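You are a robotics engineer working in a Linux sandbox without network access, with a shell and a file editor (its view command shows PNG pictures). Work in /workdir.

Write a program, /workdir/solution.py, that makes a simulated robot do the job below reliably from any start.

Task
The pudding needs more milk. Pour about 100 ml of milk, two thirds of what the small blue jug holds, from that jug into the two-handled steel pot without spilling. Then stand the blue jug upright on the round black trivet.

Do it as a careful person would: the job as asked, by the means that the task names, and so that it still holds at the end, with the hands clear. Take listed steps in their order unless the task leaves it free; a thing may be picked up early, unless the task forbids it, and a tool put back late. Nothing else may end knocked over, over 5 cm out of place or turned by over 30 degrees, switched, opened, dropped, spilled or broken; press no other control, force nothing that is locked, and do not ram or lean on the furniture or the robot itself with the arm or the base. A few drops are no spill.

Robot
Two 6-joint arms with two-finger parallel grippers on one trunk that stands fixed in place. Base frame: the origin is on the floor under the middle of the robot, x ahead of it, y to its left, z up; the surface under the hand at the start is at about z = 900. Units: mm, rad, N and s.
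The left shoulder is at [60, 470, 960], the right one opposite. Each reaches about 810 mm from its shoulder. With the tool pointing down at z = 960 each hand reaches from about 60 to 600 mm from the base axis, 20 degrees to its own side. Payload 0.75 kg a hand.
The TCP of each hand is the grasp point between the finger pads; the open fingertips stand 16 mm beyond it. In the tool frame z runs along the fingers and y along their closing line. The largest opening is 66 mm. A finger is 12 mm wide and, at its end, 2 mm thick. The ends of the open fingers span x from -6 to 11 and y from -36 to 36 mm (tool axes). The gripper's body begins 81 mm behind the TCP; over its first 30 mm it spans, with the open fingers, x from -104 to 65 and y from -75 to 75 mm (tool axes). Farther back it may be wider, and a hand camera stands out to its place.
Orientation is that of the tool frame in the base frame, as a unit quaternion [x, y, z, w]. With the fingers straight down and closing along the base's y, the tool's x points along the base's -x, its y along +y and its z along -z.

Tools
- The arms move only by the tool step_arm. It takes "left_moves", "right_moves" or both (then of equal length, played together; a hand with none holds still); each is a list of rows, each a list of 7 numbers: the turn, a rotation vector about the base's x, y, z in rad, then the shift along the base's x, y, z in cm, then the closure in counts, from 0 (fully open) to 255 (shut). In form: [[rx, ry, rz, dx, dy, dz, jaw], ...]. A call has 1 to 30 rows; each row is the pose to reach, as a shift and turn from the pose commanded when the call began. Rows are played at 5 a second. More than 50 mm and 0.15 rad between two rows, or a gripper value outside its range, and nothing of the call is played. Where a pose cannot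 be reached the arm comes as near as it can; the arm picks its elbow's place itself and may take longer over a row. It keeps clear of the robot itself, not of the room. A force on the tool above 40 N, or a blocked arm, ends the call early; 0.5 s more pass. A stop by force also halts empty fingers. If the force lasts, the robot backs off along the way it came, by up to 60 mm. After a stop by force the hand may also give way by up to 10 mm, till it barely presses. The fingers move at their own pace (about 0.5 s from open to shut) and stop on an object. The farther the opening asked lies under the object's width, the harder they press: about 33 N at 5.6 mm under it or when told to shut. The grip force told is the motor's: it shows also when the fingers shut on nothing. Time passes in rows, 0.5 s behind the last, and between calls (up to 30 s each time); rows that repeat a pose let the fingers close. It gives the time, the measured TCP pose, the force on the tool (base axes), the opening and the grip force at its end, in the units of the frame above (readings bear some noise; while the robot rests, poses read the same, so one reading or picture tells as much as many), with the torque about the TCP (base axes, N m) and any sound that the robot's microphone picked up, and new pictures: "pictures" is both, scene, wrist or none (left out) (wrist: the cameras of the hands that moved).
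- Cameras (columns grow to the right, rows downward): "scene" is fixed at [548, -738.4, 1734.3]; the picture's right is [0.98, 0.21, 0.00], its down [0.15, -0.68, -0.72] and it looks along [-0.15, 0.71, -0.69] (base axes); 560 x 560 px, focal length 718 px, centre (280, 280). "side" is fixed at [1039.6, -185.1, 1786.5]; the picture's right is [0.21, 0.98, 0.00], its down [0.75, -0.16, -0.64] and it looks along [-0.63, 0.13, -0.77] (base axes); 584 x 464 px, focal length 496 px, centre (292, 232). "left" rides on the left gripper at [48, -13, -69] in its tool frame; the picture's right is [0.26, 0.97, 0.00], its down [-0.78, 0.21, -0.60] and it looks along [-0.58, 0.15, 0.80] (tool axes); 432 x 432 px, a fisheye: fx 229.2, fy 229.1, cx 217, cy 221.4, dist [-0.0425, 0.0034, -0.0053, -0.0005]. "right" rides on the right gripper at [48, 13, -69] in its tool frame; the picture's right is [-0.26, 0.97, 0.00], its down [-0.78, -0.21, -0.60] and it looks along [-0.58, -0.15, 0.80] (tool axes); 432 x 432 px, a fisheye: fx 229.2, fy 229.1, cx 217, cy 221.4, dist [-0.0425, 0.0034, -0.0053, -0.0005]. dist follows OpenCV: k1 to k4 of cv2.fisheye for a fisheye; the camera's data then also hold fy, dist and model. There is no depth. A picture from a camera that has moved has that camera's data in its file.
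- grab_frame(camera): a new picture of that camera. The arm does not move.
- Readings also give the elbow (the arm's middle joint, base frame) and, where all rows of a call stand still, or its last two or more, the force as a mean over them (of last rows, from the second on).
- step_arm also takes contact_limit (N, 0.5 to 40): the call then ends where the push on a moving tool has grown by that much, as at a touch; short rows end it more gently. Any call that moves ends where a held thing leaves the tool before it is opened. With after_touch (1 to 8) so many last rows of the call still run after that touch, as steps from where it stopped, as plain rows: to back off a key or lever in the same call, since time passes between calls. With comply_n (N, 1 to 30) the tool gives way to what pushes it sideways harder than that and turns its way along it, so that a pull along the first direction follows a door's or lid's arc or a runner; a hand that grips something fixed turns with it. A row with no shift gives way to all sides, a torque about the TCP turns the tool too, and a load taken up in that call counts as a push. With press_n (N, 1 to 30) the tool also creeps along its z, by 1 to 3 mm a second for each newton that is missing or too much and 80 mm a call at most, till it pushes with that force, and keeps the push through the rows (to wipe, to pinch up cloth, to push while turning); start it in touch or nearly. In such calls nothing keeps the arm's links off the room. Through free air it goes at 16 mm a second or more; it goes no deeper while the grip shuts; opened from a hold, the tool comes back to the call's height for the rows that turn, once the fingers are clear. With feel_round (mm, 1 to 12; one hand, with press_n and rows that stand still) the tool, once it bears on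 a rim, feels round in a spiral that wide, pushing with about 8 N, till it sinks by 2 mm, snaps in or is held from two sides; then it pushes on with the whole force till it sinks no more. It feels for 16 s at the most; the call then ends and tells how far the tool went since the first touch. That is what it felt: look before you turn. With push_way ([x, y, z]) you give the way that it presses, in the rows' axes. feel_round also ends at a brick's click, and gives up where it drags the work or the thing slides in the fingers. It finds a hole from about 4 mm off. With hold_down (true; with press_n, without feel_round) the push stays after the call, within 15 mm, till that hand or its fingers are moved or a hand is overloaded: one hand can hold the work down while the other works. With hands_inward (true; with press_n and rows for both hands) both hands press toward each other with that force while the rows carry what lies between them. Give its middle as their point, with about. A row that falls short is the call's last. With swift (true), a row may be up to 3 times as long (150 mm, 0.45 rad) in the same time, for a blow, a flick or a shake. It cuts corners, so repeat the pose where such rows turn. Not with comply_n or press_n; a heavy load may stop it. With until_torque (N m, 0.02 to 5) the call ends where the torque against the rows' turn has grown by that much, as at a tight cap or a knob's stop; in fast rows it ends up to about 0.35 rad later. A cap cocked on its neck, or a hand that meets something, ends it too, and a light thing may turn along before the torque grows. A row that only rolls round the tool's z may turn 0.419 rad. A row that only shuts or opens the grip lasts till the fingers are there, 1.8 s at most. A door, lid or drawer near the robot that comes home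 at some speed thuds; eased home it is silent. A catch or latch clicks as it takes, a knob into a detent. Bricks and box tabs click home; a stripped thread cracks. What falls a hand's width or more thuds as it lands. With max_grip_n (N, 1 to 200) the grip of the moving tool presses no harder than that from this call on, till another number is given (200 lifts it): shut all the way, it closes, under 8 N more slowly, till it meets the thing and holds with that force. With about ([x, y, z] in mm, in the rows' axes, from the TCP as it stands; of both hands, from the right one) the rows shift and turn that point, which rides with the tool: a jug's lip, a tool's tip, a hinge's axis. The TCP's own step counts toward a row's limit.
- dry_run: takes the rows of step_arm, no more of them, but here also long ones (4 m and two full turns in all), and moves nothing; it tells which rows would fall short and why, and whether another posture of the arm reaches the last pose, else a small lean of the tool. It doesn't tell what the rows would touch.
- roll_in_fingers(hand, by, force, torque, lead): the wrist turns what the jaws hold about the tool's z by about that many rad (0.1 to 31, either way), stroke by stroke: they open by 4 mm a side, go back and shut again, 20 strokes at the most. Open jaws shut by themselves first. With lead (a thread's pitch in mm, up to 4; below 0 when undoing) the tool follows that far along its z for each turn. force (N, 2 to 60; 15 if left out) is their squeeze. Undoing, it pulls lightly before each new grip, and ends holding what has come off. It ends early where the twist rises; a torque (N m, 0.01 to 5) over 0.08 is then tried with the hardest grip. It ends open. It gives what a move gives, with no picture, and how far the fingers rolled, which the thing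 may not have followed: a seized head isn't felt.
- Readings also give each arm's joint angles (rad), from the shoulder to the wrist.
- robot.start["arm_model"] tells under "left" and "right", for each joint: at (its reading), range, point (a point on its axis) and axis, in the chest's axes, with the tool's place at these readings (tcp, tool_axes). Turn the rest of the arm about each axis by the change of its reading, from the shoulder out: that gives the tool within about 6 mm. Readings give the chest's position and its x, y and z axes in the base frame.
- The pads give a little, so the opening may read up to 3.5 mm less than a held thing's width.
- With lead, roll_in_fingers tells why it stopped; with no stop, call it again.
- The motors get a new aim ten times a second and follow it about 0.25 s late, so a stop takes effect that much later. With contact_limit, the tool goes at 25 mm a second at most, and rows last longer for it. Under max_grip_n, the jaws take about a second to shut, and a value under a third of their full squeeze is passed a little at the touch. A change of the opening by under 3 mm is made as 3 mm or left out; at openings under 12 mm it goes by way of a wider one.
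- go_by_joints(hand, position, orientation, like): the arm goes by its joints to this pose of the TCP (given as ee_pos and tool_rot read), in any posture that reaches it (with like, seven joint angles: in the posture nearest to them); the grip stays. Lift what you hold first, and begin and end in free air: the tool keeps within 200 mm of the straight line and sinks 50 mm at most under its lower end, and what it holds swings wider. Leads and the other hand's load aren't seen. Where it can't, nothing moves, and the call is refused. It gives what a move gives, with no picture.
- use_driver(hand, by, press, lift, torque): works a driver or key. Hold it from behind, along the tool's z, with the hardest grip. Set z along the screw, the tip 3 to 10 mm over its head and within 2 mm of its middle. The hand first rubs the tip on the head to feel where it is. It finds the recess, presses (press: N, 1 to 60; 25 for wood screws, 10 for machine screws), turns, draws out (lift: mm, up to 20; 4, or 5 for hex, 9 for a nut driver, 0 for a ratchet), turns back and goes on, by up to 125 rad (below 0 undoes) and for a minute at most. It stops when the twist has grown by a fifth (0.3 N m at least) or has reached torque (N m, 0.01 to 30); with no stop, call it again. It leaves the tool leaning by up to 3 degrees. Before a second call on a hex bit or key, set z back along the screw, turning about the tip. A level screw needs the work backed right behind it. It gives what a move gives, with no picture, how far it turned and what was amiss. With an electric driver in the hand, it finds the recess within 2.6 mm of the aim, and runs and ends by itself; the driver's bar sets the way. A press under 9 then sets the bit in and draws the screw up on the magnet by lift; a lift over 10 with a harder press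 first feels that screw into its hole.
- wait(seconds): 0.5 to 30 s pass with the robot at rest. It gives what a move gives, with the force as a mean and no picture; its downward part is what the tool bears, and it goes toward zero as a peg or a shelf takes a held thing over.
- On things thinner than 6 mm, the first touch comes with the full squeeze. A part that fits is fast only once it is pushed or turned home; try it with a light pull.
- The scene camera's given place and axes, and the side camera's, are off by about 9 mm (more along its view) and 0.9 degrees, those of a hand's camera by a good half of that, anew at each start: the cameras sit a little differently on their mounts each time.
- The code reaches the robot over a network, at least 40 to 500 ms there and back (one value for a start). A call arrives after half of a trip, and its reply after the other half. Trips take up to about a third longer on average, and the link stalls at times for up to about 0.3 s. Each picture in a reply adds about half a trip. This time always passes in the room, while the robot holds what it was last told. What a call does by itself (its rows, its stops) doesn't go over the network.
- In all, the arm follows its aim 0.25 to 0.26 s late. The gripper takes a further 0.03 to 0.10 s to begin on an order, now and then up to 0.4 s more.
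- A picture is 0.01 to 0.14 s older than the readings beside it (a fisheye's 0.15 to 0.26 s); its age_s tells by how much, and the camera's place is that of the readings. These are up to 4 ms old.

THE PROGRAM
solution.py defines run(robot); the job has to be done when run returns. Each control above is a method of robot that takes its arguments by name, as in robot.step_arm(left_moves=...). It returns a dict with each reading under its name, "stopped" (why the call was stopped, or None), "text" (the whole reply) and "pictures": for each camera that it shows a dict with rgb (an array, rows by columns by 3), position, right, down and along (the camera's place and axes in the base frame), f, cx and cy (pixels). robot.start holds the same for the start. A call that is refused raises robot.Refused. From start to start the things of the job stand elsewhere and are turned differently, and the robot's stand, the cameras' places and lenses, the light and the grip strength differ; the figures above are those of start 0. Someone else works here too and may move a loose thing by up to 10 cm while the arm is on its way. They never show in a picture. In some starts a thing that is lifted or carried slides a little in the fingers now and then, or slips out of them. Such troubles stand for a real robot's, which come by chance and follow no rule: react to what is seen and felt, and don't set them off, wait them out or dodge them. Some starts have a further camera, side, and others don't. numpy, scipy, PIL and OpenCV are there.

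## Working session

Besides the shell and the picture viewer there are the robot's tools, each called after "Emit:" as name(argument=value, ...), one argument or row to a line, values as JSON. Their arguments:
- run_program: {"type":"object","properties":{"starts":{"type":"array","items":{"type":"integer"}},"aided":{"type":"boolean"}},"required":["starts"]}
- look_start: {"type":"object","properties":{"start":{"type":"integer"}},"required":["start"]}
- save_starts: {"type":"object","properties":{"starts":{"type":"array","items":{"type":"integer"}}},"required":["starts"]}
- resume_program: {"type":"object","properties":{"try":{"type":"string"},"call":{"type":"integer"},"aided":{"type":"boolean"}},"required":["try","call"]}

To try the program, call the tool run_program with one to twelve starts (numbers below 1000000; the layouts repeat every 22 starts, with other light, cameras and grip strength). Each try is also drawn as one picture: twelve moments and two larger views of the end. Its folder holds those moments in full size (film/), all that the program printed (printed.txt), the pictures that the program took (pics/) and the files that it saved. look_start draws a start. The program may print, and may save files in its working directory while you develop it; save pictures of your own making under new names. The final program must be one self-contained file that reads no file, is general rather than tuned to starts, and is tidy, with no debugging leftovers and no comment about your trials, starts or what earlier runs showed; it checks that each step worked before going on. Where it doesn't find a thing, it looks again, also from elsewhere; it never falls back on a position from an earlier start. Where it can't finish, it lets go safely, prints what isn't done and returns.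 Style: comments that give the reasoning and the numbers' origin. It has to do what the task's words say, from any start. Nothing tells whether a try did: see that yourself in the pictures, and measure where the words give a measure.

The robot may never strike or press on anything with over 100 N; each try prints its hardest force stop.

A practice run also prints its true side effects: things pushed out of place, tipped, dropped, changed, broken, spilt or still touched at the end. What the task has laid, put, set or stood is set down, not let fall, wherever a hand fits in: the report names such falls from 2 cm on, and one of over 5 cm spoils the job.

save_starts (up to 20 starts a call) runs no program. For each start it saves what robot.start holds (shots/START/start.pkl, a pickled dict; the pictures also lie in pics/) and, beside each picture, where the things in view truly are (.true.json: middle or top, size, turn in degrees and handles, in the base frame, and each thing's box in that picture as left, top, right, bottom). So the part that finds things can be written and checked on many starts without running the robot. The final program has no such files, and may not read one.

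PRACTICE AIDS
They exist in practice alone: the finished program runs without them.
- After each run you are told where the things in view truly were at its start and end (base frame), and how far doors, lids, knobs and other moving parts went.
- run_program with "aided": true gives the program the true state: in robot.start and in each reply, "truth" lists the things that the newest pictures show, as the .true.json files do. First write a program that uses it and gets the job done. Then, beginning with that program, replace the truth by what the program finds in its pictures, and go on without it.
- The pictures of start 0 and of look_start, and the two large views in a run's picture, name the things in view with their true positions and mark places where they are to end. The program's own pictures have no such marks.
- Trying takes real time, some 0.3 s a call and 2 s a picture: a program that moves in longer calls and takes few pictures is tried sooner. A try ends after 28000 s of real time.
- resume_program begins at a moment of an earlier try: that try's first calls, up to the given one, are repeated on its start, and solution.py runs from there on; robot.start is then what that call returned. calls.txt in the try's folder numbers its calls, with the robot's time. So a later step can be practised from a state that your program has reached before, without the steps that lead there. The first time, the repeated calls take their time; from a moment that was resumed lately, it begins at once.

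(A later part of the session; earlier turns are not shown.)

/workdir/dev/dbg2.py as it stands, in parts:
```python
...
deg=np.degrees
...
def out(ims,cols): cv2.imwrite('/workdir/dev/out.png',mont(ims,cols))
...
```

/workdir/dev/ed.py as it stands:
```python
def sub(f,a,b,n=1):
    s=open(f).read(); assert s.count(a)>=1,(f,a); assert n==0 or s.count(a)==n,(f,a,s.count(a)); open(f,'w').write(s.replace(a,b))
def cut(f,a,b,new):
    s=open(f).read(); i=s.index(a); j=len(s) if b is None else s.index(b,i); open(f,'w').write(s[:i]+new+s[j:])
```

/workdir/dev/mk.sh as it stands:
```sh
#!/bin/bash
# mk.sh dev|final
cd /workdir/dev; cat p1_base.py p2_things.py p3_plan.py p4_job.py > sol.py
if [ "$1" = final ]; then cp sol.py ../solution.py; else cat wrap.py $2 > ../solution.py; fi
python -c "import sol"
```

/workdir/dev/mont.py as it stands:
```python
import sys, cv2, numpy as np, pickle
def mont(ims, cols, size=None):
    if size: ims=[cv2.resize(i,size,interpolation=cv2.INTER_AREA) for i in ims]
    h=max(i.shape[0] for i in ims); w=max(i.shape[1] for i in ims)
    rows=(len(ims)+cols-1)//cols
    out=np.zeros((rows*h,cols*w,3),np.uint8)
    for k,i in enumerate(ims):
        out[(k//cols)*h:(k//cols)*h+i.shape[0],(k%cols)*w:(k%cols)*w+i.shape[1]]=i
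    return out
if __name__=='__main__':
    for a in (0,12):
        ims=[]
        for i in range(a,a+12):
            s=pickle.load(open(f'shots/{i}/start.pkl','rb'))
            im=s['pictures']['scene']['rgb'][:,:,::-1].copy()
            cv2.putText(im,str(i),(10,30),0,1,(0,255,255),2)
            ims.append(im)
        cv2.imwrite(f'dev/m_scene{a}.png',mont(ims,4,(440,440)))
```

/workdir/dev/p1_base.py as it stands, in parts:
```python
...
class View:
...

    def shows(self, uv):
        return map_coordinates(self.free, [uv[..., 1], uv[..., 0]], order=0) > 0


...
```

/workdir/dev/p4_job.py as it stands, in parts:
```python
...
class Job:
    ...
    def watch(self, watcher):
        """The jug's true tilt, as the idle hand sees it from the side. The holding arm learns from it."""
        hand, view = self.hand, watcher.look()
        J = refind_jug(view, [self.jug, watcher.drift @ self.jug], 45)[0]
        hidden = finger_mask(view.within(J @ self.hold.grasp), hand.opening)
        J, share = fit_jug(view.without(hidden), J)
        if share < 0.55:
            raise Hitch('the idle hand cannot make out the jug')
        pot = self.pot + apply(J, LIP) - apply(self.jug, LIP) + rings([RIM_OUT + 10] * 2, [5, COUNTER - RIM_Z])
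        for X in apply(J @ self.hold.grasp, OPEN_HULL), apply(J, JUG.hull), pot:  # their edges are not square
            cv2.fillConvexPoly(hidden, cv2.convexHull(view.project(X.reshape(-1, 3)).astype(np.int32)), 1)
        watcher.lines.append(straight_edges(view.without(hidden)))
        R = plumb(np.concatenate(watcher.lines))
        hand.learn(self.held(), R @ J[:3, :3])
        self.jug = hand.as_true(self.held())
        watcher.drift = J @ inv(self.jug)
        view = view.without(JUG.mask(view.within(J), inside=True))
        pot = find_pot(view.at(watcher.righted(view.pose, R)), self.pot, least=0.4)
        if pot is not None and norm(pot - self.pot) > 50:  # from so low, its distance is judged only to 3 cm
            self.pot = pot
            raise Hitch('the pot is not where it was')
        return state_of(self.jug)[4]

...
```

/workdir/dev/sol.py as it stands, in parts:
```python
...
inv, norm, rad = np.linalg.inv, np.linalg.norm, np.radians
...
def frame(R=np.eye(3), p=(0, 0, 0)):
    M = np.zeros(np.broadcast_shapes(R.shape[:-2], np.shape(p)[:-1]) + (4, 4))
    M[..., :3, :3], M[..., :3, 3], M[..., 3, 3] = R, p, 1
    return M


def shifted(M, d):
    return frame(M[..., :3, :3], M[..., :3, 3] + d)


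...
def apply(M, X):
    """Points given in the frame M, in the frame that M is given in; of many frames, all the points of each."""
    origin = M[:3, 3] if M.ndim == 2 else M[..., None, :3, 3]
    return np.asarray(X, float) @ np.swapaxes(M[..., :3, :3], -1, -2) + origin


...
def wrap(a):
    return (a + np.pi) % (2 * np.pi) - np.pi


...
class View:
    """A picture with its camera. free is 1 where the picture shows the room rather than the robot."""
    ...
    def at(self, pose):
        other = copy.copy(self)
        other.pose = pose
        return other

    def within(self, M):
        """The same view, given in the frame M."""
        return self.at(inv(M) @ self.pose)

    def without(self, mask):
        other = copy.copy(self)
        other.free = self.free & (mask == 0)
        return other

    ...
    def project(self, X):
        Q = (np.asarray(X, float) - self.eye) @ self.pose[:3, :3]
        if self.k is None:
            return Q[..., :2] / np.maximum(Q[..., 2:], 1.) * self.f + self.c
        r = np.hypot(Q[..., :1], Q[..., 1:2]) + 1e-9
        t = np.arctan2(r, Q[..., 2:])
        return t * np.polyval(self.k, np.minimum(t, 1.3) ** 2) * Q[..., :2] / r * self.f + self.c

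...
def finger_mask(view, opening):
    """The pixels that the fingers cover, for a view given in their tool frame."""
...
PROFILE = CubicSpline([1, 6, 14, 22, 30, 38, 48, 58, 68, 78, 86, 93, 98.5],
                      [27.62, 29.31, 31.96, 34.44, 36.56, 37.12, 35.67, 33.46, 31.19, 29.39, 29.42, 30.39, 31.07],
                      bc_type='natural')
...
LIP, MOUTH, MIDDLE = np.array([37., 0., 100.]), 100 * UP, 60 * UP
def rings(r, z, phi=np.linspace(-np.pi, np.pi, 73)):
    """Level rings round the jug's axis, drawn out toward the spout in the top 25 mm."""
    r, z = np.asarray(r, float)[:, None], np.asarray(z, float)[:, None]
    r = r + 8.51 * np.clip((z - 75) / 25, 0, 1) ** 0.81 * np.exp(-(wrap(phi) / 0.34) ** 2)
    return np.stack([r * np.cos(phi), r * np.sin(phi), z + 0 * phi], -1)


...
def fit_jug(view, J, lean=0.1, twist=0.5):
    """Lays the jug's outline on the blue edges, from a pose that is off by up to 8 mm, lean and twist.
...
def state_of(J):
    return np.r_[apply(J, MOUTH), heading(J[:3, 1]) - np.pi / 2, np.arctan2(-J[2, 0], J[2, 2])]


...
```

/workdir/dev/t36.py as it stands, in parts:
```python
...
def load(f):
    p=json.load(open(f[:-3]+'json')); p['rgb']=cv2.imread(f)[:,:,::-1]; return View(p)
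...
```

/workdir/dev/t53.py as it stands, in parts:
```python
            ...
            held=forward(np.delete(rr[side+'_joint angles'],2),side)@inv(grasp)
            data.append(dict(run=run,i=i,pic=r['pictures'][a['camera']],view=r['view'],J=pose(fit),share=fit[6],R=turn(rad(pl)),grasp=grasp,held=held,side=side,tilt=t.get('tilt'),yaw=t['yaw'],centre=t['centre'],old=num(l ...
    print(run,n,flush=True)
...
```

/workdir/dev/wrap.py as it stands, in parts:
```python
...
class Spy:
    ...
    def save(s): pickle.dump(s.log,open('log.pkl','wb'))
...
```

```bash
cd /workdir/dev && cat > t54.py <<'EOF'
from dbg2 import *
from multiprocessing import Pool
D=[d for d in pickle.load(open('watch.pkl','rb')) if d['tilt']>=62]
def view_of(d):
    pose,mount,op=d['view']; v=View(d['pic'],mount); y,x=(np.indices(v.free.shape)-v.c[::-1,None,None])/v.f[0]
    return v.without(finger_mask(v,op)|(np.hypot(x,y)>1)|(y>0.63)).at(pose)
def mouth(v,J,z0,grow=3):
    m=np.zeros(v.free.shape,np.uint8); X=rings([PROFILE(z0)+grow,31+grow],[z0,100+grow]).reshape(-1,3)
    return cv2.fillConvexPoly(m,cv2.convexHull(v.within(J).project(X).astype(np.int32)),1)
def one(d):
    v=view_of(d); J=d['J']; hid=finger_mask(v.within(J@d['grasp']),4.8); res=[]
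    # as read by the holding arm, but at the seen place
    P=frame(d['R'].T@d['held'][:3,:3]); P=shifted(P,apply(J,MIDDLE)-apply(P,MIDDLE))
    for J0,mask in ((J,hid),(J,hid|mouth(v,J,96)),(J,hid|mouth(v,J,90))):
        F,s=fit_jug(v.without(mask),J0); F,s=fit_jug(v.without(mask),F); st=state_of(frame(d['R'])@F)
        res+=[deg(st[4])-d['tilt'],deg(wrap(st[3]+np.pi-rad(d['yaw']))),s]
    return res
if __name__=='__main__':
    E=np.array(Pool(2).map(one,D)); np.save('E.npy',E)
    print(E.mean(0)); print(E.std(0)); print(E.min(0)); print(E.max(0))
    for run in sorted({d['run'] for d in D}):
        k=[i for i,d in enumerate(D) if d['run']==run]; print(run,D[k[0]]['side'][0],int(run.split('start')[1])%22,E[k].mean(0).round(1),E[k].std(0)[[0,3,6]].round(1))
EOF
OMP_NUM_THREADS=1 python t54.py
```

```text
[0.36 0.36 0.91 0.11 0.18 0.94 0.08 0.28 0.94]
[0.73 4.69 0.05 0.69 4.89 0.04 0.7  4.83 0.04]
[ -3.25 -13.17   0.76  -3.6  -11.1    0.8   -3.68 -11.15   0.8 ]
[ 2.43 12.97  1.    2.21 15.51  1.    2.22 15.6   1.  ]
017_start29 r 7 [ 0.2  0.8  0.9 -0.1  1.5  1.  -0.2  1.6  1. ] [0.4 0.1 0.1]
017_start35 r 13 [0.1 1.  1.  0.1 1.  1.  0.  1.1 1. ] [0.4 0.3 0.3]
017_start40 l 18 [0.2 4.6 0.9 0.1 4.8 0.9 0.  4.8 0.9] [0.3 0.4 0.4]
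017_start6 r 6 [-0.2 -5.1  0.9 -0.4 -5.6  1.  -0.5 -5.5  1. ] [0.4 0.1 0.1]
018_start29 r 7 [ 0.8 -0.6  0.8  0.2 -0.4  1.   0.1 -0.3  0.9] [0.8 0.4 0.3]
018_start57 r 13 [ 1.7 -1.3  0.8  0.6 -3.3  1.   0.5 -3.3  0.9] [0.4 0.3 0.3]
018_start62 l 18 [0.6 3.1 1.  0.6 3.3 0.9 0.6 3.3 0.9] [0.3 0.2 0.3]
018_start9 r 9 [ 0.8 -3.4  0.9  0.  -4.4  0.9 -0.  -4.   0.9] [0.6 0.4 0.4]
020_start10 l 10 [ 0.4  0.1  0.9  0.3 -0.1  1.   0.3 -0.1  1. ] [0.6 0.7 0.7]
020_start12 r 12 [-0.5 -2.6  1.  -0.6 -2.3  1.  -0.6 -2.3  1. ] [1.4 1.6 1.6]
020_start15 l 15 [0.7 1.6 0.9 0.5 1.8 0.8 0.5 1.9 0.8] [1.1 0.8 0.9]
020_start17 r 17 [0.9 7.7 0.9 0.9 9.2 1.  0.8 9.3 1. ] [0.9 0.5 0.5]
020_start19 r 19 [ 0.7 -0.   1.  -0.3 -0.   1.  -0.3 -0.   1. ] [0.6 0.5 0.5]
020_start20 r 20 [-0.2  0.6  0.9 -0.3  0.3  1.  -0.3  0.4  1. ] [0.7 0.5 0.5]
021_start14 r 14 [-0.1 -0.8  0.8 -0.4 -2.3  0.9 -0.4 -2.2  1. ] [0.4 0.3 0.3]
021_start16 r 16 [ 0.6 -4.6  0.9 -0.7 -6.5  0.9 -0.9 -6.1  0.9] [0.2 0.4 0.3]
021_start21 r 21 [ 0.1 -4.5  0.9 -0.2 -5.4  1.  -0.3 -5.2  1. ] [0.2 0.4 0.4]
021_start32 l 10 [0.2 2.4 0.9 0.5 2.5 0.9 0.5 2.5 0.9] [0.6 0.4 0.4]
022_start2 r 2 [-0.7 -0.2  0.9 -0.6  0.6  1.  -0.7  0.8  1. ] [0.2 0.1 0.1]
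022_start23 r 1 [ 0.3 -2.4  0.9 -0.1 -3.1  1.  -0.  -3.1  0.9] [0.4 0.4 0.4]
022_start32 l 10 [0.8 3.8 1.  1.1 4.2 0.9 1.1 4.2 0.9] [0.5 0.5 0.5]
022_start33 r 11 [ 0.6 -0.7  0.8  0.  -1.9  0.9 -0.  -1.7  0.9] [0.8 0.2 0.1]
022_start36 r 14 [ 0.3 -5.2  0.9 -0.1 -4.3  0.9 -0.1 -3.9  0.9] [0.6 0.3 0.4]
022_start59 l 15 [0.2 5.6 0.9 0.2 5.7 0.9 0.1 5.7 0.9] [0.7 0.5 0.5]
023_start3 r 3 [0.7 3.9 0.9 0.4 2.3 0.9 0.4 2.4 1. ] [0.1 0.3 0.2]
023_start30 r 8 [ 0.1  2.6  0.9 -0.   1.4  0.9 -0.   1.4  0.9] [0.5 0.3 0.3]
023_start33 r 11 [ 0.6 -2.3  0.9  0.4 -2.1  0.9  0.4 -2.   0.9] [0.4 0.3 0.3]
023_start51 r 7 [ 0.6 -3.8  0.9  0.1 -3.5  1.   0.  -3.3  1. ] [0.8 0.5 0.4]
027_start123 r 13 [ 0.6 -3.1  0.9 -0.6 -5.8  0.9 -0.6 -5.7  0.9] [0.4 0.4 0.4]
027_start124 r 14 [ 0.1 -8.2  0.9  0.1 -6.4  0.9  0.1 -6.2  1. ] [0.3 0.5 0.4]
027_start128 l 18 [0.4 2.2 1.  0.4 2.5 0.9 0.3 2.5 0.9] [0.5 0.5 0.6]
027_start132 r 0 [0.3 0.9 0.9 0.2 1.3 1.  0.1 1.4 1. ] [0.3 0.3 0.3]
027_start137 l 5 [-0.1  5.1  1.  -0.2  5.1  1.  -0.2  5.1  1. ] [0.6 0.5 0.5]
027_start22 r 0 [ 0.   2.1  0.9 -0.   2.6  1.  -0.1  2.8  1. ] [0.4 0.4 0.4]
```

```bash
cd /workdir/dev && cat > e61.py <<'EOF'
from ed import sub
sub('p1_base.py','''    def shows(self, uv):
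''','''    def covered(self, X):
        """The pixels that a convex thing with these corners covers."""
        corners = self.project(X.reshape(-1, 3)).astype(np.int32)
        return cv2.fillConvexPoly(np.zeros_like(self.free), cv2.convexHull(corners), 1)

    def shows(self, uv):
''')
sub('p4_job.py','''        hidden = finger_mask(view.within(J @ self.hold.grasp), hand.opening)
        J, share = fit_jug(view.without(hidden), J)
''','''        # The shaded mouth has no outline against the dark hand, and its near rim must not pass for one.
        mouth = apply(J, rings([34, 34], [96, 103]))
        hidden = finger_mask(view.within(J @ self.hold.grasp), hand.opening) | view.covered(mouth)
        J, share = fit_jug(view.without(hidden), J)
''')
sub('p4_job.py','''            cv2.fillConvexPoly(hidden, cv2.convexHull(view.project(X.reshape(-1, 3)).astype(np.int32)), 1)
''','''            hidden |= view.covered(X)
''')
EOF
python e61.py && ./mk.sh dev && cp final_v4.py ../solution.py && sed -i "s/data.append(dict(run=run,/data.append(dict(J0=pose(num([x for x in same if ' refind_jug ' in x][-1].split('refind_jug')[1])),run=run,/" t53.py && python t53.py >/dev/null && cat > t55.py <<'EOF'
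from t54 import *
D=[d for d in pickle.load(open('watch.pkl','rb'))]
def one(d):
    v=view_of(d); J=d['J0']; hid=finger_mask(v.within(J@d['grasp']),4.8); res=[]
    for mask,n in ((hid,1),(hid|v.covered(apply(J,rings([34,34],[96,103]))),1),(hid|v.covered(apply(J,rings([34,34],[96,103]))),2)):
        F=J
        for _ in range(n): F,s=fit_jug(v.without(mask),F)
        st=state_of(frame(d['R'])@F); res+=[deg(st[4])-d['tilt'],deg(wrap(st[3]+np.pi-rad(d['yaw']))),s]
    return res
if __name__=='__main__':
    E=np.array(Pool(2).map(one,D)); T=np.array([d['tilt'] for d in D])
    for k in (T<62,(T>=62)&(E[:,0]>-3)):
        print(k.sum()); print(E[k].mean(0)); print(E[k].std(0)); print(E[k].min(0)); print(E[k].max(0))
EOF
OMP_NUM_THREADS=1 python t55.py
```

```text
114
[0.22 0.08 0.92 0.06 0.41 0.95 0.03 0.5  0.95]
[0.76 2.45 0.05 0.78 2.3  0.03 0.81 2.29 0.04]
[-3.15 -7.47  0.81 -3.29 -6.58  0.82 -3.97 -6.44  0.82]
[1.96 6.13 0.99 1.9  6.14 1.   1.9  6.17 1.  ]
159
[0.4  0.44 0.91 0.17 0.31 0.94 0.13 0.27 0.94]
[0.68 4.51 0.05 0.62 4.71 0.04 0.63 4.8  0.04]
[ -1.19  -9.28   0.75  -0.99 -10.66   0.8   -1.08 -11.11   0.79]
[ 2.48 12.99  1.    2.14 15.28  1.    2.21 15.51  0.99]
```

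```bash
cd /workdir/dev && ./mk.sh final && cp sol.py final_v5.py && md5sum ../solution.py && awk 'length>120' ../solution.py; diff final_v3.py ../solution.py; python -m pyflakes ../solution.py 2>&1 | head
```

```text
88b91268452d9dd3a81a342e9497e00d  ../solution.py
347a348,352
>     def covered(self, X):
>         """The pixels that a convex thing with these corners covers."""
>         corners = self.project(X.reshape(-1, 3)).astype(np.int32)
>         return cv2.fillConvexPoly(np.zeros_like(self.free), cv2.convexHull(corners), 1)
> 
926c931
<     def plan(self, holds, start, goal, held):
---
>     def plan(self, holds, start, goal, held, changes):
929c934,935
<         What the legs lack of PLENTY adds up, and each change of grip has to be worth its while.
---
>         What the legs lack of PLENTY adds up, and each change of grip has to be worth its while. A hop between
>         two stops is judged by its ends alone, which flatters it; it is doubted more with each change made so far.
937c943
<         hops = np.minimum(at_stop[:, :, None], at_stop[:, None]).max(0)
---
>         hops = np.minimum(at_stop[:, :, None], at_stop[:, None]).max(0) - 20 * (1 + changes)
1028a1035
>         self.changes = 0  # planned changes of grip on the way to the present goal
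1128,1129c1135,1136
<                     if view.eye[0] > self.jug[0, 3]:  # else it sees the counter's front, and may take that for its top
<                         self.bare = np.r_[self.bare, bare]
---
>                     # From the robot's side the counter's front may pass for its top, but not behind the jug.
>                     self.bare = np.r_[self.bare, bare[np.maximum(bare[:, 0], view.eye[0]) > self.jug[0, 3]]]
1266c1273
<         leg, final = self.planner().plan([self.hold] if held else HOLDS, state_of(self.jug), goal, held)
---
>         leg, final = self.planner().plan([self.hold] if held else HOLDS, state_of(self.jug), goal, held, self.changes)
1285a1293
>         self.changes = 0 if final else self.changes + 1
1307c1315,1317
<         hidden = finger_mask(view.within(J @ self.hold.grasp), hand.opening)
---
>         # The shaded mouth has no outline against the dark hand, and its near rim must not pass for one.
>         mouth = apply(J, rings([34, 34], [96, 103]))
>         hidden = finger_mask(view.within(J @ self.hold.grasp), hand.opening) | view.covered(mouth)
1313c1323
<             cv2.fillConvexPoly(hidden, cv2.convexHull(view.project(X.reshape(-1, 3)).astype(np.int32)), 1)
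---
>             hidden |= view.covered(X)
python3.13: No module named pyflakes
```

Emit:
run_program(
  starts=[220,221,222,223,224,225,226,227,228,229,230,233],
)

```text
start 220: the program ran to its end; ended at 307 s after 204 calls; force stops 0; side effects: none; picture: runs/042_start220/film.png
truly, at the start (base frame, mm): milk jug middle [365.0, 111.0, 950.0], turned 125.0 degrees; steel pot middle [580.0, -70.0, 951.0], turned -90.0 degrees; trivet top [584.0, 285.0, 918.0], turned 0.0 degrees; ramekin middle [647.0, -525.0, 932.0], turned -53.0 degrees; ramekin middle [647.0, -395.0, 932.0], turned -90.0 degrees; trivet middle [584.0, 285.0, 909.0], turned 0.0 degrees
truly, at the end (base frame, mm): milk jug middle [579.0, 280.0, 968.0], turned 135.0 degrees; steel pot middle [580.0, -70.0, 951.0], turned -90.0 degrees; trivet top [584.0, 285.0, 918.0], turned 0.0 degrees; trivet middle [584.0, 285.0, 909.0], turned 0.0 degrees; ramekin middle [647.0, -525.0, 932.0], turned -53.0 degrees; ramekin middle [647.0, -395.0, 932.0], turned -90.0 degrees
truly, parts that move: top baking drawer unit drawer slides from 0 (shut) to 470 (open) mm: 0 at the start, 0 to 0 on the way, 0 at the end; second baking drawer unit drawer slides from 0 (shut) to 470 (open) mm: 0 at the start, 0 to 0 on the way, 0 at the end; kitchen scale tare button slides from 0 (shut) to 2 (open) mm: -0 at the start, -0 to -0 on the way, -0 at the end; front right knob turns from 0 (shut) to 160 (open) degrees: 0 at the start, 0 to 0 on the way, 0 at the end; oven temperature dial turns from 0 (shut) to 260 (open) degrees: 0 at the start, 0 to 0 on the way, 0 at the end; back right knob turns from 0 (shut) to 160 (open) degrees: 0 at the start, 0 to 0 on the way, 0 at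 the end
Done: about 99 of 100 ml are poured.
Done: the jug stands upright on the trivet.

start 221: the program ran to its end; ended at 322 s after 237 calls; force stops 0; side effects: none; picture: runs/042_start221/film.png
truly, at the start (base frame, mm): milk jug middle [326.0, 171.0, 950.0], turned 116.0 degrees; steel pot middle [530.0, -70.0, 951.0], turned -90.0 degrees; trivet top [582.0, 215.0, 918.0], turned 109.0 degrees; ramekin middle [597.0, -525.0, 932.0], turned -53.0 degrees; ramekin middle [597.0, -395.0, 932.0], turned -90.0 degrees; trivet middle [582.0, 215.0, 909.0], turned 109.0 degrees; ramekin middle [597.0, -655.0, 932.0], turned -16.0 degrees; wooden tray middle [662.0, -525.0, 931.0], turned -90.0 degrees
truly, at the end (base frame, mm): milk jug middle [591.0, 216.0, 968.0], turned 2.0 degrees; steel pot middle [530.0, -70.0, 951.0], turned -90.0 degrees; trivet top [582.0, 215.0, 918.0], turned 109.0 degrees; ramekin middle [597.0, -525.0, 932.0], turned -53.0 degrees; ramekin middle [597.0, -395.0, 932.0], turned -90.0 degrees; ramekin middle [597.0, -655.0, 932.0], turned -16.0 degrees; oven temperature dial middle [535.0, 481.0, 808.0], turned to 0.0 degrees (shut 0.0, open 260.0); front right knob middle [643.0, 567.0, 921.0], turned to 0.0 degrees (shut 0.0, open 160.0)
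truly, parts that move: top baking drawer unit drawer slides from 0 (shut) to 470 (open) mm: 0 at the start, 0 to 0 on the way, 0 at the end; oven temperature dial turns from 0 (shut) to 260 (open) degrees: 0 at the start, 0 to 0 on the way, 0 at the end; front right knob turns from 0 (shut) to 160 (open) degrees: 0 at the start, 0 to 0 on the way, 0 at the end; back right knob turns from 0 (shut) to 160 (open) degrees: 0 at the start, 0 to 0 on the way, 0 at the end; second baking drawer unit drawer slides from 0 (shut) to 470 (open) mm: 0 at the start, 0 to 0 on the way, 0 at the end; kitchen scale tare button slides from 0 (shut) to 2 (open) mm: -0 at the start, -0 to -0 on the way, -0 at the end; back left knob turns from 0 (shut) to 160 (open) degrees: 0 at the start, 0 to 0 on the way, 0 at the end
The jug has slid in the fingers and needs a new grip.
Done: about 105 of 100 ml are poured.
Done: the jug stands upright on the trivet.

start 222: the program ran to its end; ended at 302 s after 183 calls; force stops 0; side effects: none; picture: runs/042_start222/film.png
truly, at the start (base frame, mm): milk jug middle [345.0, -11.0, 950.0], turned 92.0 degrees; steel pot middle [530.0, -120.0, 951.0], turned -90.0 degrees; trivet top [561.0, 206.0, 918.0], turned 91.0 degrees; ramekin middle [597.0, -445.0, 932.0], turned -90.0 degrees; ramekin middle [597.0, -575.0, 932.0], turned -53.0 degrees; front right knob middle [643.0, 517.0, 921.0], turned to 0.0 degrees (shut 0.0, open 160.0); oven temperature dial middle [535.0, 431.0, 808.0], turned to 0.0 degrees (shut 0.0, open 260.0); back right knob middle [643.0, 570.0, 921.0], turned to 0.0 degrees (shut 0.0, open 160.0); back left knob middle [643.0, 623.0, 921.0], turned to 0.0 degrees (shut 0.0, open 160.0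); ramekin middle [597.0, -705.0, 932.0], turned -16.0 degrees; trivet middle [561.0, 206.0, 909.0], turned 91.0 degrees
truly, at the end (base frame, mm): milk jug middle [583.0, 186.0, 968.0], turned -4.0 degrees; steel pot middle [530.0, -120.0, 951.0], turned -90.0 degrees; trivet top [561.0, 206.0, 918.0], turned 91.0 degrees; ramekin middle [597.0, -445.0, 932.0], turned -90.0 degrees; ramekin middle [597.0, -575.0, 932.0], turned -53.0 degrees; front right knob middle [643.0, 517.0, 921.0], turned to 0.0 degrees (shut 0.0, open 160.0); oven temperature dial middle [535.0, 431.0, 808.0], turned to 0.0 degrees (shut 0.0, open 260.0); back right knob middle [643.0, 570.0, 921.0], turned to 0.0 degrees (shut 0.0, open 160.0)
truly, parts that move: front right knob turns from 0 (shut) to 160 (open) degrees: 0 at the start, 0 to 0 on the way, 0 at the end; oven temperature dial turns from 0 (shut) to 260 (open) degrees: 0 at the start, 0 to 0 on the way, 0 at the end; back right knob turns from 0 (shut) to 160 (open) degrees: 0 at the start, 0 to 0 on the way, 0 at the end; back left knob turns from 0 (shut) to 160 (open) degrees: 0 at the start, 0 to 0 on the way, 0 at the end; top baking drawer unit drawer slides from 0 (shut) to 470 (open) mm: 0 at the start, 0 to 0 on the way, 0 at the end; kitchen scale tare button slides from 0 (shut) to 2 (open) mm: -0 at the start, -0 to -0 on the way, -0 at the end; second baking drawer unit drawer slides from 0 (shut) to 470 (open) mm: 0 at the start, 0 to 0 on the way, 0 at the end; front left knob turns from 0 (shut) to 160 (open) degrees: 0 at the start, 0 to 0 on the way, 0 at the end
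The jug has slid in the fingers and needs a new grip.
Done: about 91 of 100 ml are poured.
Done: the jug stands upright on the trivet.

start 223: the program ran to its end; ended at 353 s after 208 calls; force stops 0; side effects: none; picture: runs/042_start223/film.png
truly, at the start (base frame, mm): milk jug middle [287.0, 252.0, 950.0], turned 76.0 degrees; steel pot middle [524.0, -60.0, 951.0], turned 94.0 degrees; trivet top [550.0, 282.0, 918.0], turned 115.0 degrees; ramekin middle [597.0, -475.0, 932.0], turned -53.0 degrees; ramekin middle [597.0, -345.0, 932.0], turned -90.0 degrees; ramekin middle [597.0, -605.0, 932.0], turned -16.0 degrees; trivet middle [550.0, 282.0, 909.0], turned 115.0 degrees; wooden tray middle [662.0, -475.0, 931.0], turned -90.0 degrees
truly, at the end (base frame, mm): milk jug middle [559.0, 275.0, 968.0], turned -35.0 degrees; steel pot middle [524.0, -60.0, 951.0], turned 94.0 degrees; trivet top [550.0, 282.0, 918.0], turned 115.0 degrees; ramekin middle [597.0, -475.0, 932.0], turned -53.0 degrees; trivet middle [550.0, 282.0, 909.0], turned 115.0 degrees; ramekin middle [597.0, -345.0, 932.0], turned -90.0 degrees; ramekin middle [597.0, -605.0, 932.0], turned -16.0 degrees; oven temperature dial middle [535.0, 531.0, 808.0], turned to 0.0 degrees (shut 0.0, open 260.0); wooden tray middle [662.0, -475.0, 931.0], turned -90.0 degrees; front right knob middle [643.0, 617.0, 921.0], turned to 0.0 degrees (shut 0.0, open 160.0)
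truly, parts that move: oven temperature dial turns from 0 (shut) to 260 (open) degrees: 0 at the start, 0 to 0 on the way, 0 at the end; front right knob turns from 0 (shut) to 160 (open) degrees: 0 at the start, 0 to 0 on the way, 0 at the end; top baking drawer unit drawer slides from 0 (shut) to 470 (open) mm: 0 at the start, 0 to 0 on the way, 0 at the end; second baking drawer unit drawer slides from 0 (shut) to 470 (open) mm: 0 at the start, 0 to 0 on the way, 0 at the end; kitchen scale tare button slides from 0 (shut) to 2 (open) mm: -0 at the start, -0 to -0 on the way, -0 at the end; back right knob turns from 0 (shut) to 160 (open) degrees: 0 at the start, 0 to 0 on the way, 0 at the end; back left knob turns from 0 (shut) to 160 (open) degrees: 0 at the start, 0 to 0 on the way, 0 at the end
Done: about 102 of 100 ml are poured.
Done: the jug stands upright on the trivet.

start 224: the program ran to its end; ended at 321 s after 189 calls; force stops 0; side effects: none; picture: runs/042_start224/film.png
truly, at the start (base frame, mm): milk jug middle [322.0, 145.0, 950.0], turned -103.0 degrees; steel pot middle [530.0, -70.0, 951.0], turned -90.0 degrees; trivet top [560.0, 246.0, 918.0], turned -158.0 degrees; ramekin middle [597.0, -525.0, 932.0], turned -53.0 degrees; ramekin middle [597.0, -395.0, 932.0], turned -90.0 degrees; trivet middle [560.0, 246.0, 909.0], turned -158.0 degrees; ramekin middle [597.0, -655.0, 932.0], turned -16.0 degrees; wooden tray middle [662.0, -525.0, 931.0], turned -90.0 degrees
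truly, at the end (base frame, mm): milk jug middle [552.0, 239.0, 968.0], turned 118.0 degrees; steel pot middle [530.0, -70.0, 951.0], turned -90.0 degrees; trivet top [560.0, 246.0, 918.0], turned -158.0 degrees; ramekin middle [597.0, -525.0, 932.0], turned -53.0 degrees; ramekin middle [597.0, -395.0, 932.0], turned -90.0 degrees; ramekin middle [597.0, -655.0, 932.0], turned -16.0 degrees; trivet middle [560.0, 246.0, 909.0], turned -158.0 degrees; oven temperature dial middle [535.0, 481.0, 808.0], turned to 0.0 degrees (shut 0.0, open 260.0); front right knob middle [643.0, 567.0, 921.0], turned to 0.0 degrees (shut 0.0, open 160.0); wooden tray middle [662.0, -525.0, 931.0], turned -90.0 degrees
truly, parts that move: top baking drawer unit drawer slides from 0 (shut) to 470 (open) mm: 0 at the start, 0 to 0 on the way, 0 at the end; oven temperature dial turns from 0 (shut) to 260 (open) degrees: 0 at the start, 0 to 0 on the way, 0 at the end; front right knob turns from 0 (shut) to 160 (open) degrees: 0 at the start, 0 to 0 on the way, 0 at the end; back right knob turns from 0 (shut) to 160 (open) degrees: 0 at the start, 0 to 0 on the way, 0 at the end; second baking drawer unit drawer slides from 0 (shut) to 470 (open) mm: 0 at the start, 0 to 0 on the way, 0 at the end; kitchen scale tare button slides from 0 (shut) to 2 (open) mm: -0 at the start, -0 to -0 on the way, -0 at the end; back left knob turns from 0 (shut) to 160 (open) degrees: 0 at the start, 0 to 0 on the way, 0 at the end; front left knob turns from 0 (shut) to 160 (open) degrees: 0 at the start, 0 to 0 on the way, 0 at the end
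Done: about 102 of 100 ml are poured.
Done: the jug stands upright on the trivet.

start 225: the program ran to its end; ended at 180 s after 100 calls; force stops 0; side effects: none; picture: runs/042_start225/film.png
truly, at the start (base frame, mm): milk jug middle [436.0, 242.0, 950.0], turned -88.0 degrees; steel pot middle [517.0, -31.0, 951.0], turned -81.0 degrees; trivet top [594.0, 324.0, 918.0], turned -78.0 degrees; ramekin middle [597.0, -475.0, 932.0], turned -53.0 degrees; ramekin middle [597.0, -345.0, 932.0], turned -90.0 degrees; ramekin middle [597.0, -605.0, 932.0], turned -16.0 degrees; trivet middle [594.0, 324.0, 909.0], turned -78.0 degrees; wooden tray middle [662.0, -475.0, 931.0], turned -90.0 degrees
truly, at the end (base frame, mm): milk jug middle [614.0, 287.0, 968.0], turned -35.0 degrees; steel pot middle [517.0, -31.0, 951.0], turned -81.0 degrees; ramekin middle [597.0, -475.0, 932.0], turned -53.0 degrees; ramekin middle [597.0, -345.0, 932.0], turned -90.0 degrees; trivet middle [594.0, 324.0, 909.0], turned -78.0 degrees; ramekin middle [597.0, -605.0, 932.0], turned -16.0 degrees; oven temperature dial middle [535.0, 531.0, 808.0], turned to 0.0 degrees (shut 0.0, open 260.0); front right knob middle [643.0, 617.0, 921.0], turned to 0.0 degrees (shut 0.0, open 160.0); wooden tray middle [662.0, -475.0, 931.0], turned -90.0 degrees
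truly, parts that move: top baking drawer unit drawer slides from 0 (shut) to 470 (open) mm: 0 at the start, 0 to 0 on the way, 0 at the end; oven temperature dial turns from 0 (shut) to 260 (open) degrees: 0 at the start, 0 to 0 on the way, 0 at the end; front right knob turns from 0 (shut) to 160 (open) degrees: 0 at the start, 0 to 0 on the way, 0 at the end; second baking drawer unit drawer slides from 0 (shut) to 470 (open) mm: 0 at the start, 0 to 0 on the way, 0 at the end; kitchen scale tare button slides from 0 (shut) to 2 (open) mm: -0 at the start, -0 to -0 on the way, -0 at the end; back right knob turns from 0 (shut) to 160 (open) degrees: 0 at the start, 0 to 0 on the way, 0 at the end; back left knob turns from 0 (shut) to 160 (open) degrees: 0 at the start, 0 to 0 on the way, 0 at the end
Done: about 100 of 100 ml are poured.
Done: the jug stands upright on the trivet.

start 226: the program ran to its end; ended at 362 s after 206 calls; force stops 0; side effects: none; picture: runs/042_start226/film.png
truly, at the start (base frame, mm): milk jug middle [294.0, 162.0, 950.0], turned -118.0 degrees; steel pot middle [530.0, -70.0, 951.0], turned -90.0 degrees; trivet top [619.0, 235.0, 918.0], turned 104.0 degrees; ramekin middle [597.0, -525.0, 932.0], turned -53.0 degrees; ramekin middle [597.0, -395.0, 932.0], turned -90.0 degrees; ramekin middle [597.0, -655.0, 932.0], turned -16.0 degrees; wooden tray middle [662.0, -525.0, 931.0], turned -90.0 degrees
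truly, at the end (base frame, mm): milk jug middle [622.0, 227.0, 968.0], turned -16.0 degrees; steel pot middle [530.0, -70.0, 951.0], turned -90.0 degrees; trivet top [619.0, 235.0, 918.0], turned 104.0 degrees; ramekin middle [597.0, -525.0, 932.0], turned -53.0 degrees; ramekin middle [597.0, -395.0, 932.0], turned -90.0 degrees; ramekin middle [597.0, -655.0, 932.0], turned -16.0 degrees; front right knob middle [643.0, 567.0, 921.0], turned to 0.0 degrees (shut 0.0, open 160.0); back right knob middle [643.0, 620.0, 921.0], turned to 0.0 degrees (shut 0.0, open 160.0)
truly, parts that move: top baking drawer unit drawer slides from 0 (shut) to 470 (open) mm: 0 at the start, 0 to 0 on the way, 0 at the end; oven temperature dial turns from 0 (shut) to 260 (open) degrees: 0 at the start, 0 to 0 on the way, 0 at the end; front right knob turns from 0 (shut) to 160 (open) degrees: 0 at the start, 0 to 0 on the way, 0 at the end; back right knob turns from 0 (shut) to 160 (open) degrees: 0 at the start, 0 to 0 on the way, 0 at the end; second baking drawer unit drawer slides from 0 (shut) to 470 (open) mm: 0 at the start, 0 to 0 on the way, 0 at the end; kitchen scale tare button slides from 0 (shut) to 2 (open) mm: -0 at the start, -0 to -0 on the way, -0 at the end; back left knob turns from 0 (shut) to 160 (open) degrees: 0 at the start, 0 to 0 on the way, 0 at the end; front left knob turns from 0 (shut) to 160 (open) degrees: 0 at the start, 0 to 0 on the way, 0 at the end
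Done: about 99 of 100 ml are poured.
Done: the jug stands upright on the trivet.

start 227: the program ran to its end; ended at 389 s after 236 calls; force stops 0; side effects: none; picture: runs/042_start227/film.png
truly, at the start (base frame, mm): milk jug middle [445.0, 123.0, 950.0], turned -103.0 degrees; steel pot middle [580.0, -120.0, 951.0], turned -90.0 degrees; trivet top [665.0, 193.0, 918.0], turned -87.0 degrees; ramekin middle [647.0, -445.0, 932.0], turned -90.0 degrees; ramekin middle [647.0, -575.0, 932.0], turned -53.0 degrees
truly, at the end (base frame, mm): milk jug middle [656.0, 192.0, 968.0], turned -31.0 degrees; steel pot middle [580.0, -120.0, 951.0], turned -90.0 degrees; trivet top [665.0, 193.0, 918.0], turned -87.0 degrees; ramekin middle [647.0, -445.0, 932.0], turned -90.0 degrees; ramekin middle [647.0, -575.0, 932.0], turned -53.0 degrees
truly, parts that move: top baking drawer unit drawer slides from 0 (shut) to 470 (open) mm: 0 at the start, 0 to 0 on the way, 0 at the end; oven temperature dial turns from 0 (shut) to 260 (open) degrees: 0 at the start, 0 to 0 on the way, 0 at the end; second baking drawer unit drawer slides from 0 (shut) to 470 (open) mm: 0 at the start, 0 to 0 on the way, 0 at the end; front right knob turns from 0 (shut) to 160 (open) degrees: 0 at the start, 0 to 0 on the way, 0 at the end; kitchen scale tare button slides from 0 (shut) to 2 (open) mm: -0 at the start, -0 to -0 on the way, -0 at the end; back right knob turns from 0 (shut) to 160 (open) degrees: 0 at the start, 0 to 0 on the way, 0 at the end; back left knob turns from 0 (shut) to 160 (open) degrees: 0 at the start, 0 to 0 on the way, 0 at the end; front left knob turns from 0 (shut) to 160 (open) degrees: 0 at the start, 0 to 0 on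 the way, 0 at the end
Done: about 102 of 100 ml are poured.
Done: the jug stands upright on the trivet.

start 228: the program ran to its end; ended at 374 s after 275 calls; force stops 0; side effects: none; picture: runs/042_start228/film.png
truly, at the start (base frame, mm): milk jug middle [295.0, -27.0, 950.0], turned 177.0 degrees; steel pot middle [530.0, -120.0, 951.0], turned -90.0 degrees; trivet top [550.0, 195.0, 918.0], turned 18.0 degrees; ramekin middle [597.0, -445.0, 932.0], turned -90.0 degrees; ramekin middle [597.0, -575.0, 932.0], turned -53.0 degrees; front right knob middle [643.0, 517.0, 921.0], turned to 0.0 degrees (shut 0.0, open 160.0); oven temperature dial middle [535.0, 431.0, 808.0], turned to 0.0 degrees (shut 0.0, open 260.0); back right knob middle [643.0, 570.0, 921.0], turned to 0.0 degrees (shut 0.0, open 160.0); ramekin middle [597.0, -705.0, 932.0], turned -16.0 degrees; back left knob middle [643.0, 623.0, 921.0], turned to 0.0 degrees (shut 0.0, open 160.0); trivet middle [550.0, 195.0, 909.0], turned 18.0 degrees; wooden tray middle [662.0, -575.0, 931.0], turned -90.0 degrees
truly, at the end (base frame, mm): milk jug middle [535.0, 212.0, 968.0], turned 106.0 degrees; steel pot middle [530.0, -120.0, 951.0], turned -90.0 degrees; trivet top [550.0, 195.0, 918.0], turned 18.0 degrees; ramekin middle [597.0, -445.0, 932.0], turned -90.0 degrees; ramekin middle [597.0, -575.0, 932.0], turned -53.0 degrees; front right knob middle [643.0, 517.0, 921.0], turned to 0.0 degrees (shut 0.0, open 160.0); oven temperature dial middle [535.0, 431.0, 808.0], turned to 0.0 degrees (shut 0.0, open 260.0); back right knob middle [643.0, 570.0, 921.0], turned to 0.0 degrees (shut 0.0, open 160.0)
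truly, parts that move: front right knob turns from 0 (shut) to 160 (open) degrees: 0 at the start, 0 to 0 on the way, 0 at the end; oven temperature dial turns from 0 (shut) to 260 (open) degrees: 0 at the start, 0 to 0 on the way, 0 at the end; back right knob turns from 0 (shut) to 160 (open) degrees: 0 at the start, 0 to 0 on the way, 0 at the end; back left knob turns from 0 (shut) to 160 (open) degrees: 0 at the start, 0 to 0 on the way, 0 at the end; top baking drawer unit drawer slides from 0 (shut) to 470 (open) mm: 0 at the start, 0 to 0 on the way, 0 at the end; second baking drawer unit drawer slides from 0 (shut) to 470 (open) mm: 0 at the start, 0 to 0 on the way, 0 at the end; kitchen scale tare button slides from 0 (shut) to 2 (open) mm: -0 at the start, -0 to -0 on the way, -0 at the end; front left knob turns from 0 (shut) to 160 (open) degrees: 0 at the start, 0 to 0 on the way, 0 at the end
The jug has slid in the fingers and needs a new grip.
The jug has slid in the fingers and needs a new grip.
Done: about 95 of 100 ml are poured.
Done: the jug stands upright on the trivet.

start 229: the program ran to its end; ended at 183 s after 105 calls; force stops 0; side effects: none; picture: runs/042_start229/film.png
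truly, at the start (base frame, mm): milk jug middle [415.0, 203.0, 950.0], turned -129.0 degrees; steel pot middle [528.0, -51.0, 951.0], turned -90.0 degrees; trivet top [619.0, 268.0, 918.0], turned 6.0 degrees; ramekin middle [597.0, -525.0, 932.0], turned -53.0 degrees; ramekin middle [597.0, -395.0, 932.0], turned -90.0 degrees; ramekin middle [597.0, -655.0, 932.0], turned -16.0 degrees; wooden tray middle [662.0, -525.0, 931.0], turned -90.0 degrees; trivet middle [619.0, 268.0, 909.0], turned 6.0 degrees
truly, at the end (base frame, mm): milk jug middle [632.0, 240.0, 968.0], turned -43.0 degrees; steel pot middle [528.0, -51.0, 951.0], turned -90.0 degrees; trivet top [619.0, 268.0, 918.0], turned 6.0 degrees; ramekin middle [597.0, -525.0, 932.0], turned -53.0 degrees; ramekin middle [597.0, -395.0, 932.0], turned -90.0 degrees; ramekin middle [597.0, -655.0, 932.0], turned -16.0 degrees; front right knob middle [643.0, 567.0, 921.0], turned to 0.0 degrees (shut 0.0, open 160.0); back right knob middle [643.0, 620.0, 921.0], turned to 0.0 degrees (shut 0.0, open 160.0)
truly, parts that move: top baking drawer unit drawer slides from 0 (shut) to 470 (open) mm: 0 at the start, 0 to 0 on the way, 0 at the end; front right knob turns from 0 (shut) to 160 (open) degrees: 0 at the start, 0 to 0 on the way, 0 at the end; oven temperature dial turns from 0 (shut) to 260 (open) degrees: 0 at the start, 0 to 0 on the way, 0 at the end; back right knob turns from 0 (shut) to 160 (open) degrees: 0 at the start, 0 to 0 on the way, 0 at the end; back left knob turns from 0 (shut) to 160 (open) degrees: 0 at the start, 0 to 0 on the way, 0 at the end; second baking drawer unit drawer slides from 0 (shut) to 470 (open) mm: 0 at the start, 0 to 0 on the way, 0 at the end;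 kitchen scale tare button slides from 0 (shut) to 2 (open) mm: -0 at the start, -0 to -0 on the way, -0 at the end; front left knob turns from 0 (shut) to 160 (open) degrees: 0 at the start, 0 to 0 on the way, 0 at the end
Done: about 95 of 100 ml are poured.
Done: the jug stands upright on the trivet.

start 230: the program ran to its end; ended at 88 s after 47 calls; force stops 0; side effects: cream jug tipped; spilled 150 ml or g; cream jug is still touched; something was spilt; picture: runs/042_start230/film.png
truly, at the start (base frame, mm): milk jug middle [340.0, 128.0, 950.0], turned -122.0 degrees; steel pot middle [530.0, -20.0, 951.0], turned -90.0 degrees; trivet top [578.0, 297.0, 918.0], turned -59.0 degrees; ramekin middle [597.0, -475.0, 932.0], turned -53.0 degrees; ramekin middle [597.0, -345.0, 932.0], turned -90.0 degrees; ramekin middle [597.0, -605.0, 932.0], turned -16.0 degrees; trivet middle [578.0, 297.0, 909.0], turned -59.0 degrees; wooden tray middle [662.0, -475.0, 931.0], turned -90.0 degrees
truly, at the end (base frame, mm): milk jug middle [218.0, 46.0, 870.0], turned -55.0 degrees; steel pot middle [530.0, -20.0, 951.0], turned -90.0 degrees; trivet top [578.0, 297.0, 918.0], turned -59.0 degrees; ramekin middle [597.0, -475.0, 932.0], turned -53.0 degrees; ramekin middle [597.0, -345.0, 932.0], turned -90.0 degrees; ramekin middle [597.0, -605.0, 932.0], turned -16.0 degrees; trivet middle [578.0, 297.0, 909.0], turned -59.0 degrees; oven temperature dial middle [535.0, 531.0, 808.0], turned to 0.0 degrees (shut 0.0, open 260.0); wooden tray middle [662.0, -475.0, 931.0], turned -90.0 degrees; front right knob middle [643.0, 617.0, 921.0], turned to 0.0 degrees (shut 0.0, open 160.0)
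truly, parts that move: top baking drawer unit drawer slides from 0 (shut) to 470 (open) mm: 0 at the start, 0 to 0 on the way, 0 at the end; oven temperature dial turns from 0 (shut) to 260 (open) degrees: 0 at the start, 0 to 0 on the way, 0 at the end; front right knob turns from 0 (shut) to 160 (open) degrees: 0 at the start, 0 to 0 on the way, 0 at the end; second baking drawer unit drawer slides from 0 (shut) to 470 (open) mm: 0 at the start, 0 to 0 on the way, 0 at the end; kitchen scale tare button slides from 0 (shut) to 2 (open) mm: -0 at the start, -0 to -0 on the way, -0 at the end
Hitch: stopped in row 11 (left hand): the held thing left the tool; the commanded pose is now the measured one.
Hitch: the jug has slipped out of the fingers.
Giving up: no camera shows the jug standing.
Not done: about 0 of 100 ml are poured.
Not done: the jug does not stand upright on the trivet.

start 233: the program ran to its end; ended at 394 s after 295 calls; force stops 0; side effects: none; picture: runs/042_start233/film.png
truly, at the start (base frame, mm): milk jug middle [404.0, 173.0, 950.0], turned -144.0 degrees; steel pot middle [580.0, -70.0, 951.0], turned -90.0 degrees; trivet top [642.0, 197.0, 918.0], turned -94.0 degrees; ramekin middle [647.0, -525.0, 932.0], turned -53.0 degrees; ramekin middle [647.0, -395.0, 932.0], turned -90.0 degrees
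truly, at the end (base frame, mm): milk jug middle [644.0, 182.0, 968.0], turned -20.0 degrees; steel pot middle [580.0, -70.0, 951.0], turned -90.0 degrees; trivet top [642.0, 197.0, 918.0], turned -94.0 degrees; ramekin middle [647.0, -525.0, 932.0], turned -53.0 degrees; ramekin middle [647.0, -395.0, 932.0], turned -90.0 degrees
truly, parts that move: top baking drawer unit drawer slides from 0 (shut) to 470 (open) mm: 0 at the start, 0 to 0 on the way, 0 at the end; oven temperature dial turns from 0 (shut) to 260 (open) degrees: 0 at the start, 0 to 0 on the way, 0 at the end; second baking drawer unit drawer slides from 0 (shut) to 470 (open) mm: 0 at the start, 0 to 0 on the way, 0 at the end; kitchen scale tare button slides from 0 (shut) to 2 (open) mm: -0 at the start, -0 to -0 on the way, -0 at the end; front right knob turns from 0 (shut) to 160 (open) degrees: 0 at the start, 0 to 0 on the way, 0 at the end; back right knob turns from 0 (shut) to 160 (open) degrees: 0 at the start, 0 to 0 on the way, 0 at the end; back left knob turns from 0 (shut) to 160 (open) degrees: 0 at the start, 0 to 0 on the way, 0 at the end
Hitch: the pot is not where it was.
The jug has slid in the fingers and needs a new grip.
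Done: about 102 of 100 ml are poured.
Done: the jug stands upright on the trivet.
```

```bash
cd /workdir/runs/042_start230 && cat calls.txt | cut -c1-120 | sed -n '14,34p'; ls pics | grep -v json | tr '\n' ' '; cd /workdir/dev; python - <<'EOF'
from dbg2 import *
fs=sorted(glob.glob('/workdir/runs/042_start230/pics/*.png')); fs=[f for f in fs if 18<int(f.split('/')[-1][:3])<45][:12]; ims=[]
for f in fs:
    im=cv2.imread(f); im=(255*(im/255.)**0.8).astype('uint8'); im=cv2.resize(im,(440,440),interpolation=cv2.INTER_CUBIC); cv2.putText(im,f.split('/')[-1][:-4],(5,22),0,0.7,(0,255,255),2); ims.append(im)
out(ims,4)
EOF
```

```text
14 31.9 s grab_frame
15 34.0 s step_arm
16 34.2 s grab_frame
17 36.1 s step_arm
18 36.4 s grab_frame
19 38.7 s step_arm
20 38.9 s grab_frame
21 40.8 s step_arm
22 42.0 s step_arm
23 42.2 s grab_frame
24 42.6 s grab_frame
25 46.6 s step_arm
26 50.2 s step_arm
27 50.4 s grab_frame
28 51.8 s step_arm
29 52.0 s grab_frame
30 52.7 s grab_frame
31 57.9 s step_arm
32 58.1 s grab_frame
33 58.8 s grab_frame
34 62.4 s step_arm
000_left.png 000_right.png 000_scene.png 000_side.png 001_scene.png 003_left.png 004_scene.png 005_side.png 009_right.png 015_left.png 017_left.png 020_left.png 022_left.png 024_left.png 028_left.png 029_scene.png 033_left.png 035_scene.png 036_side.png 039_scene.png 040_side.png 042_left.png 045_left.png 047_left.png 051_right.png 054_right.png 056_right.png 
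```

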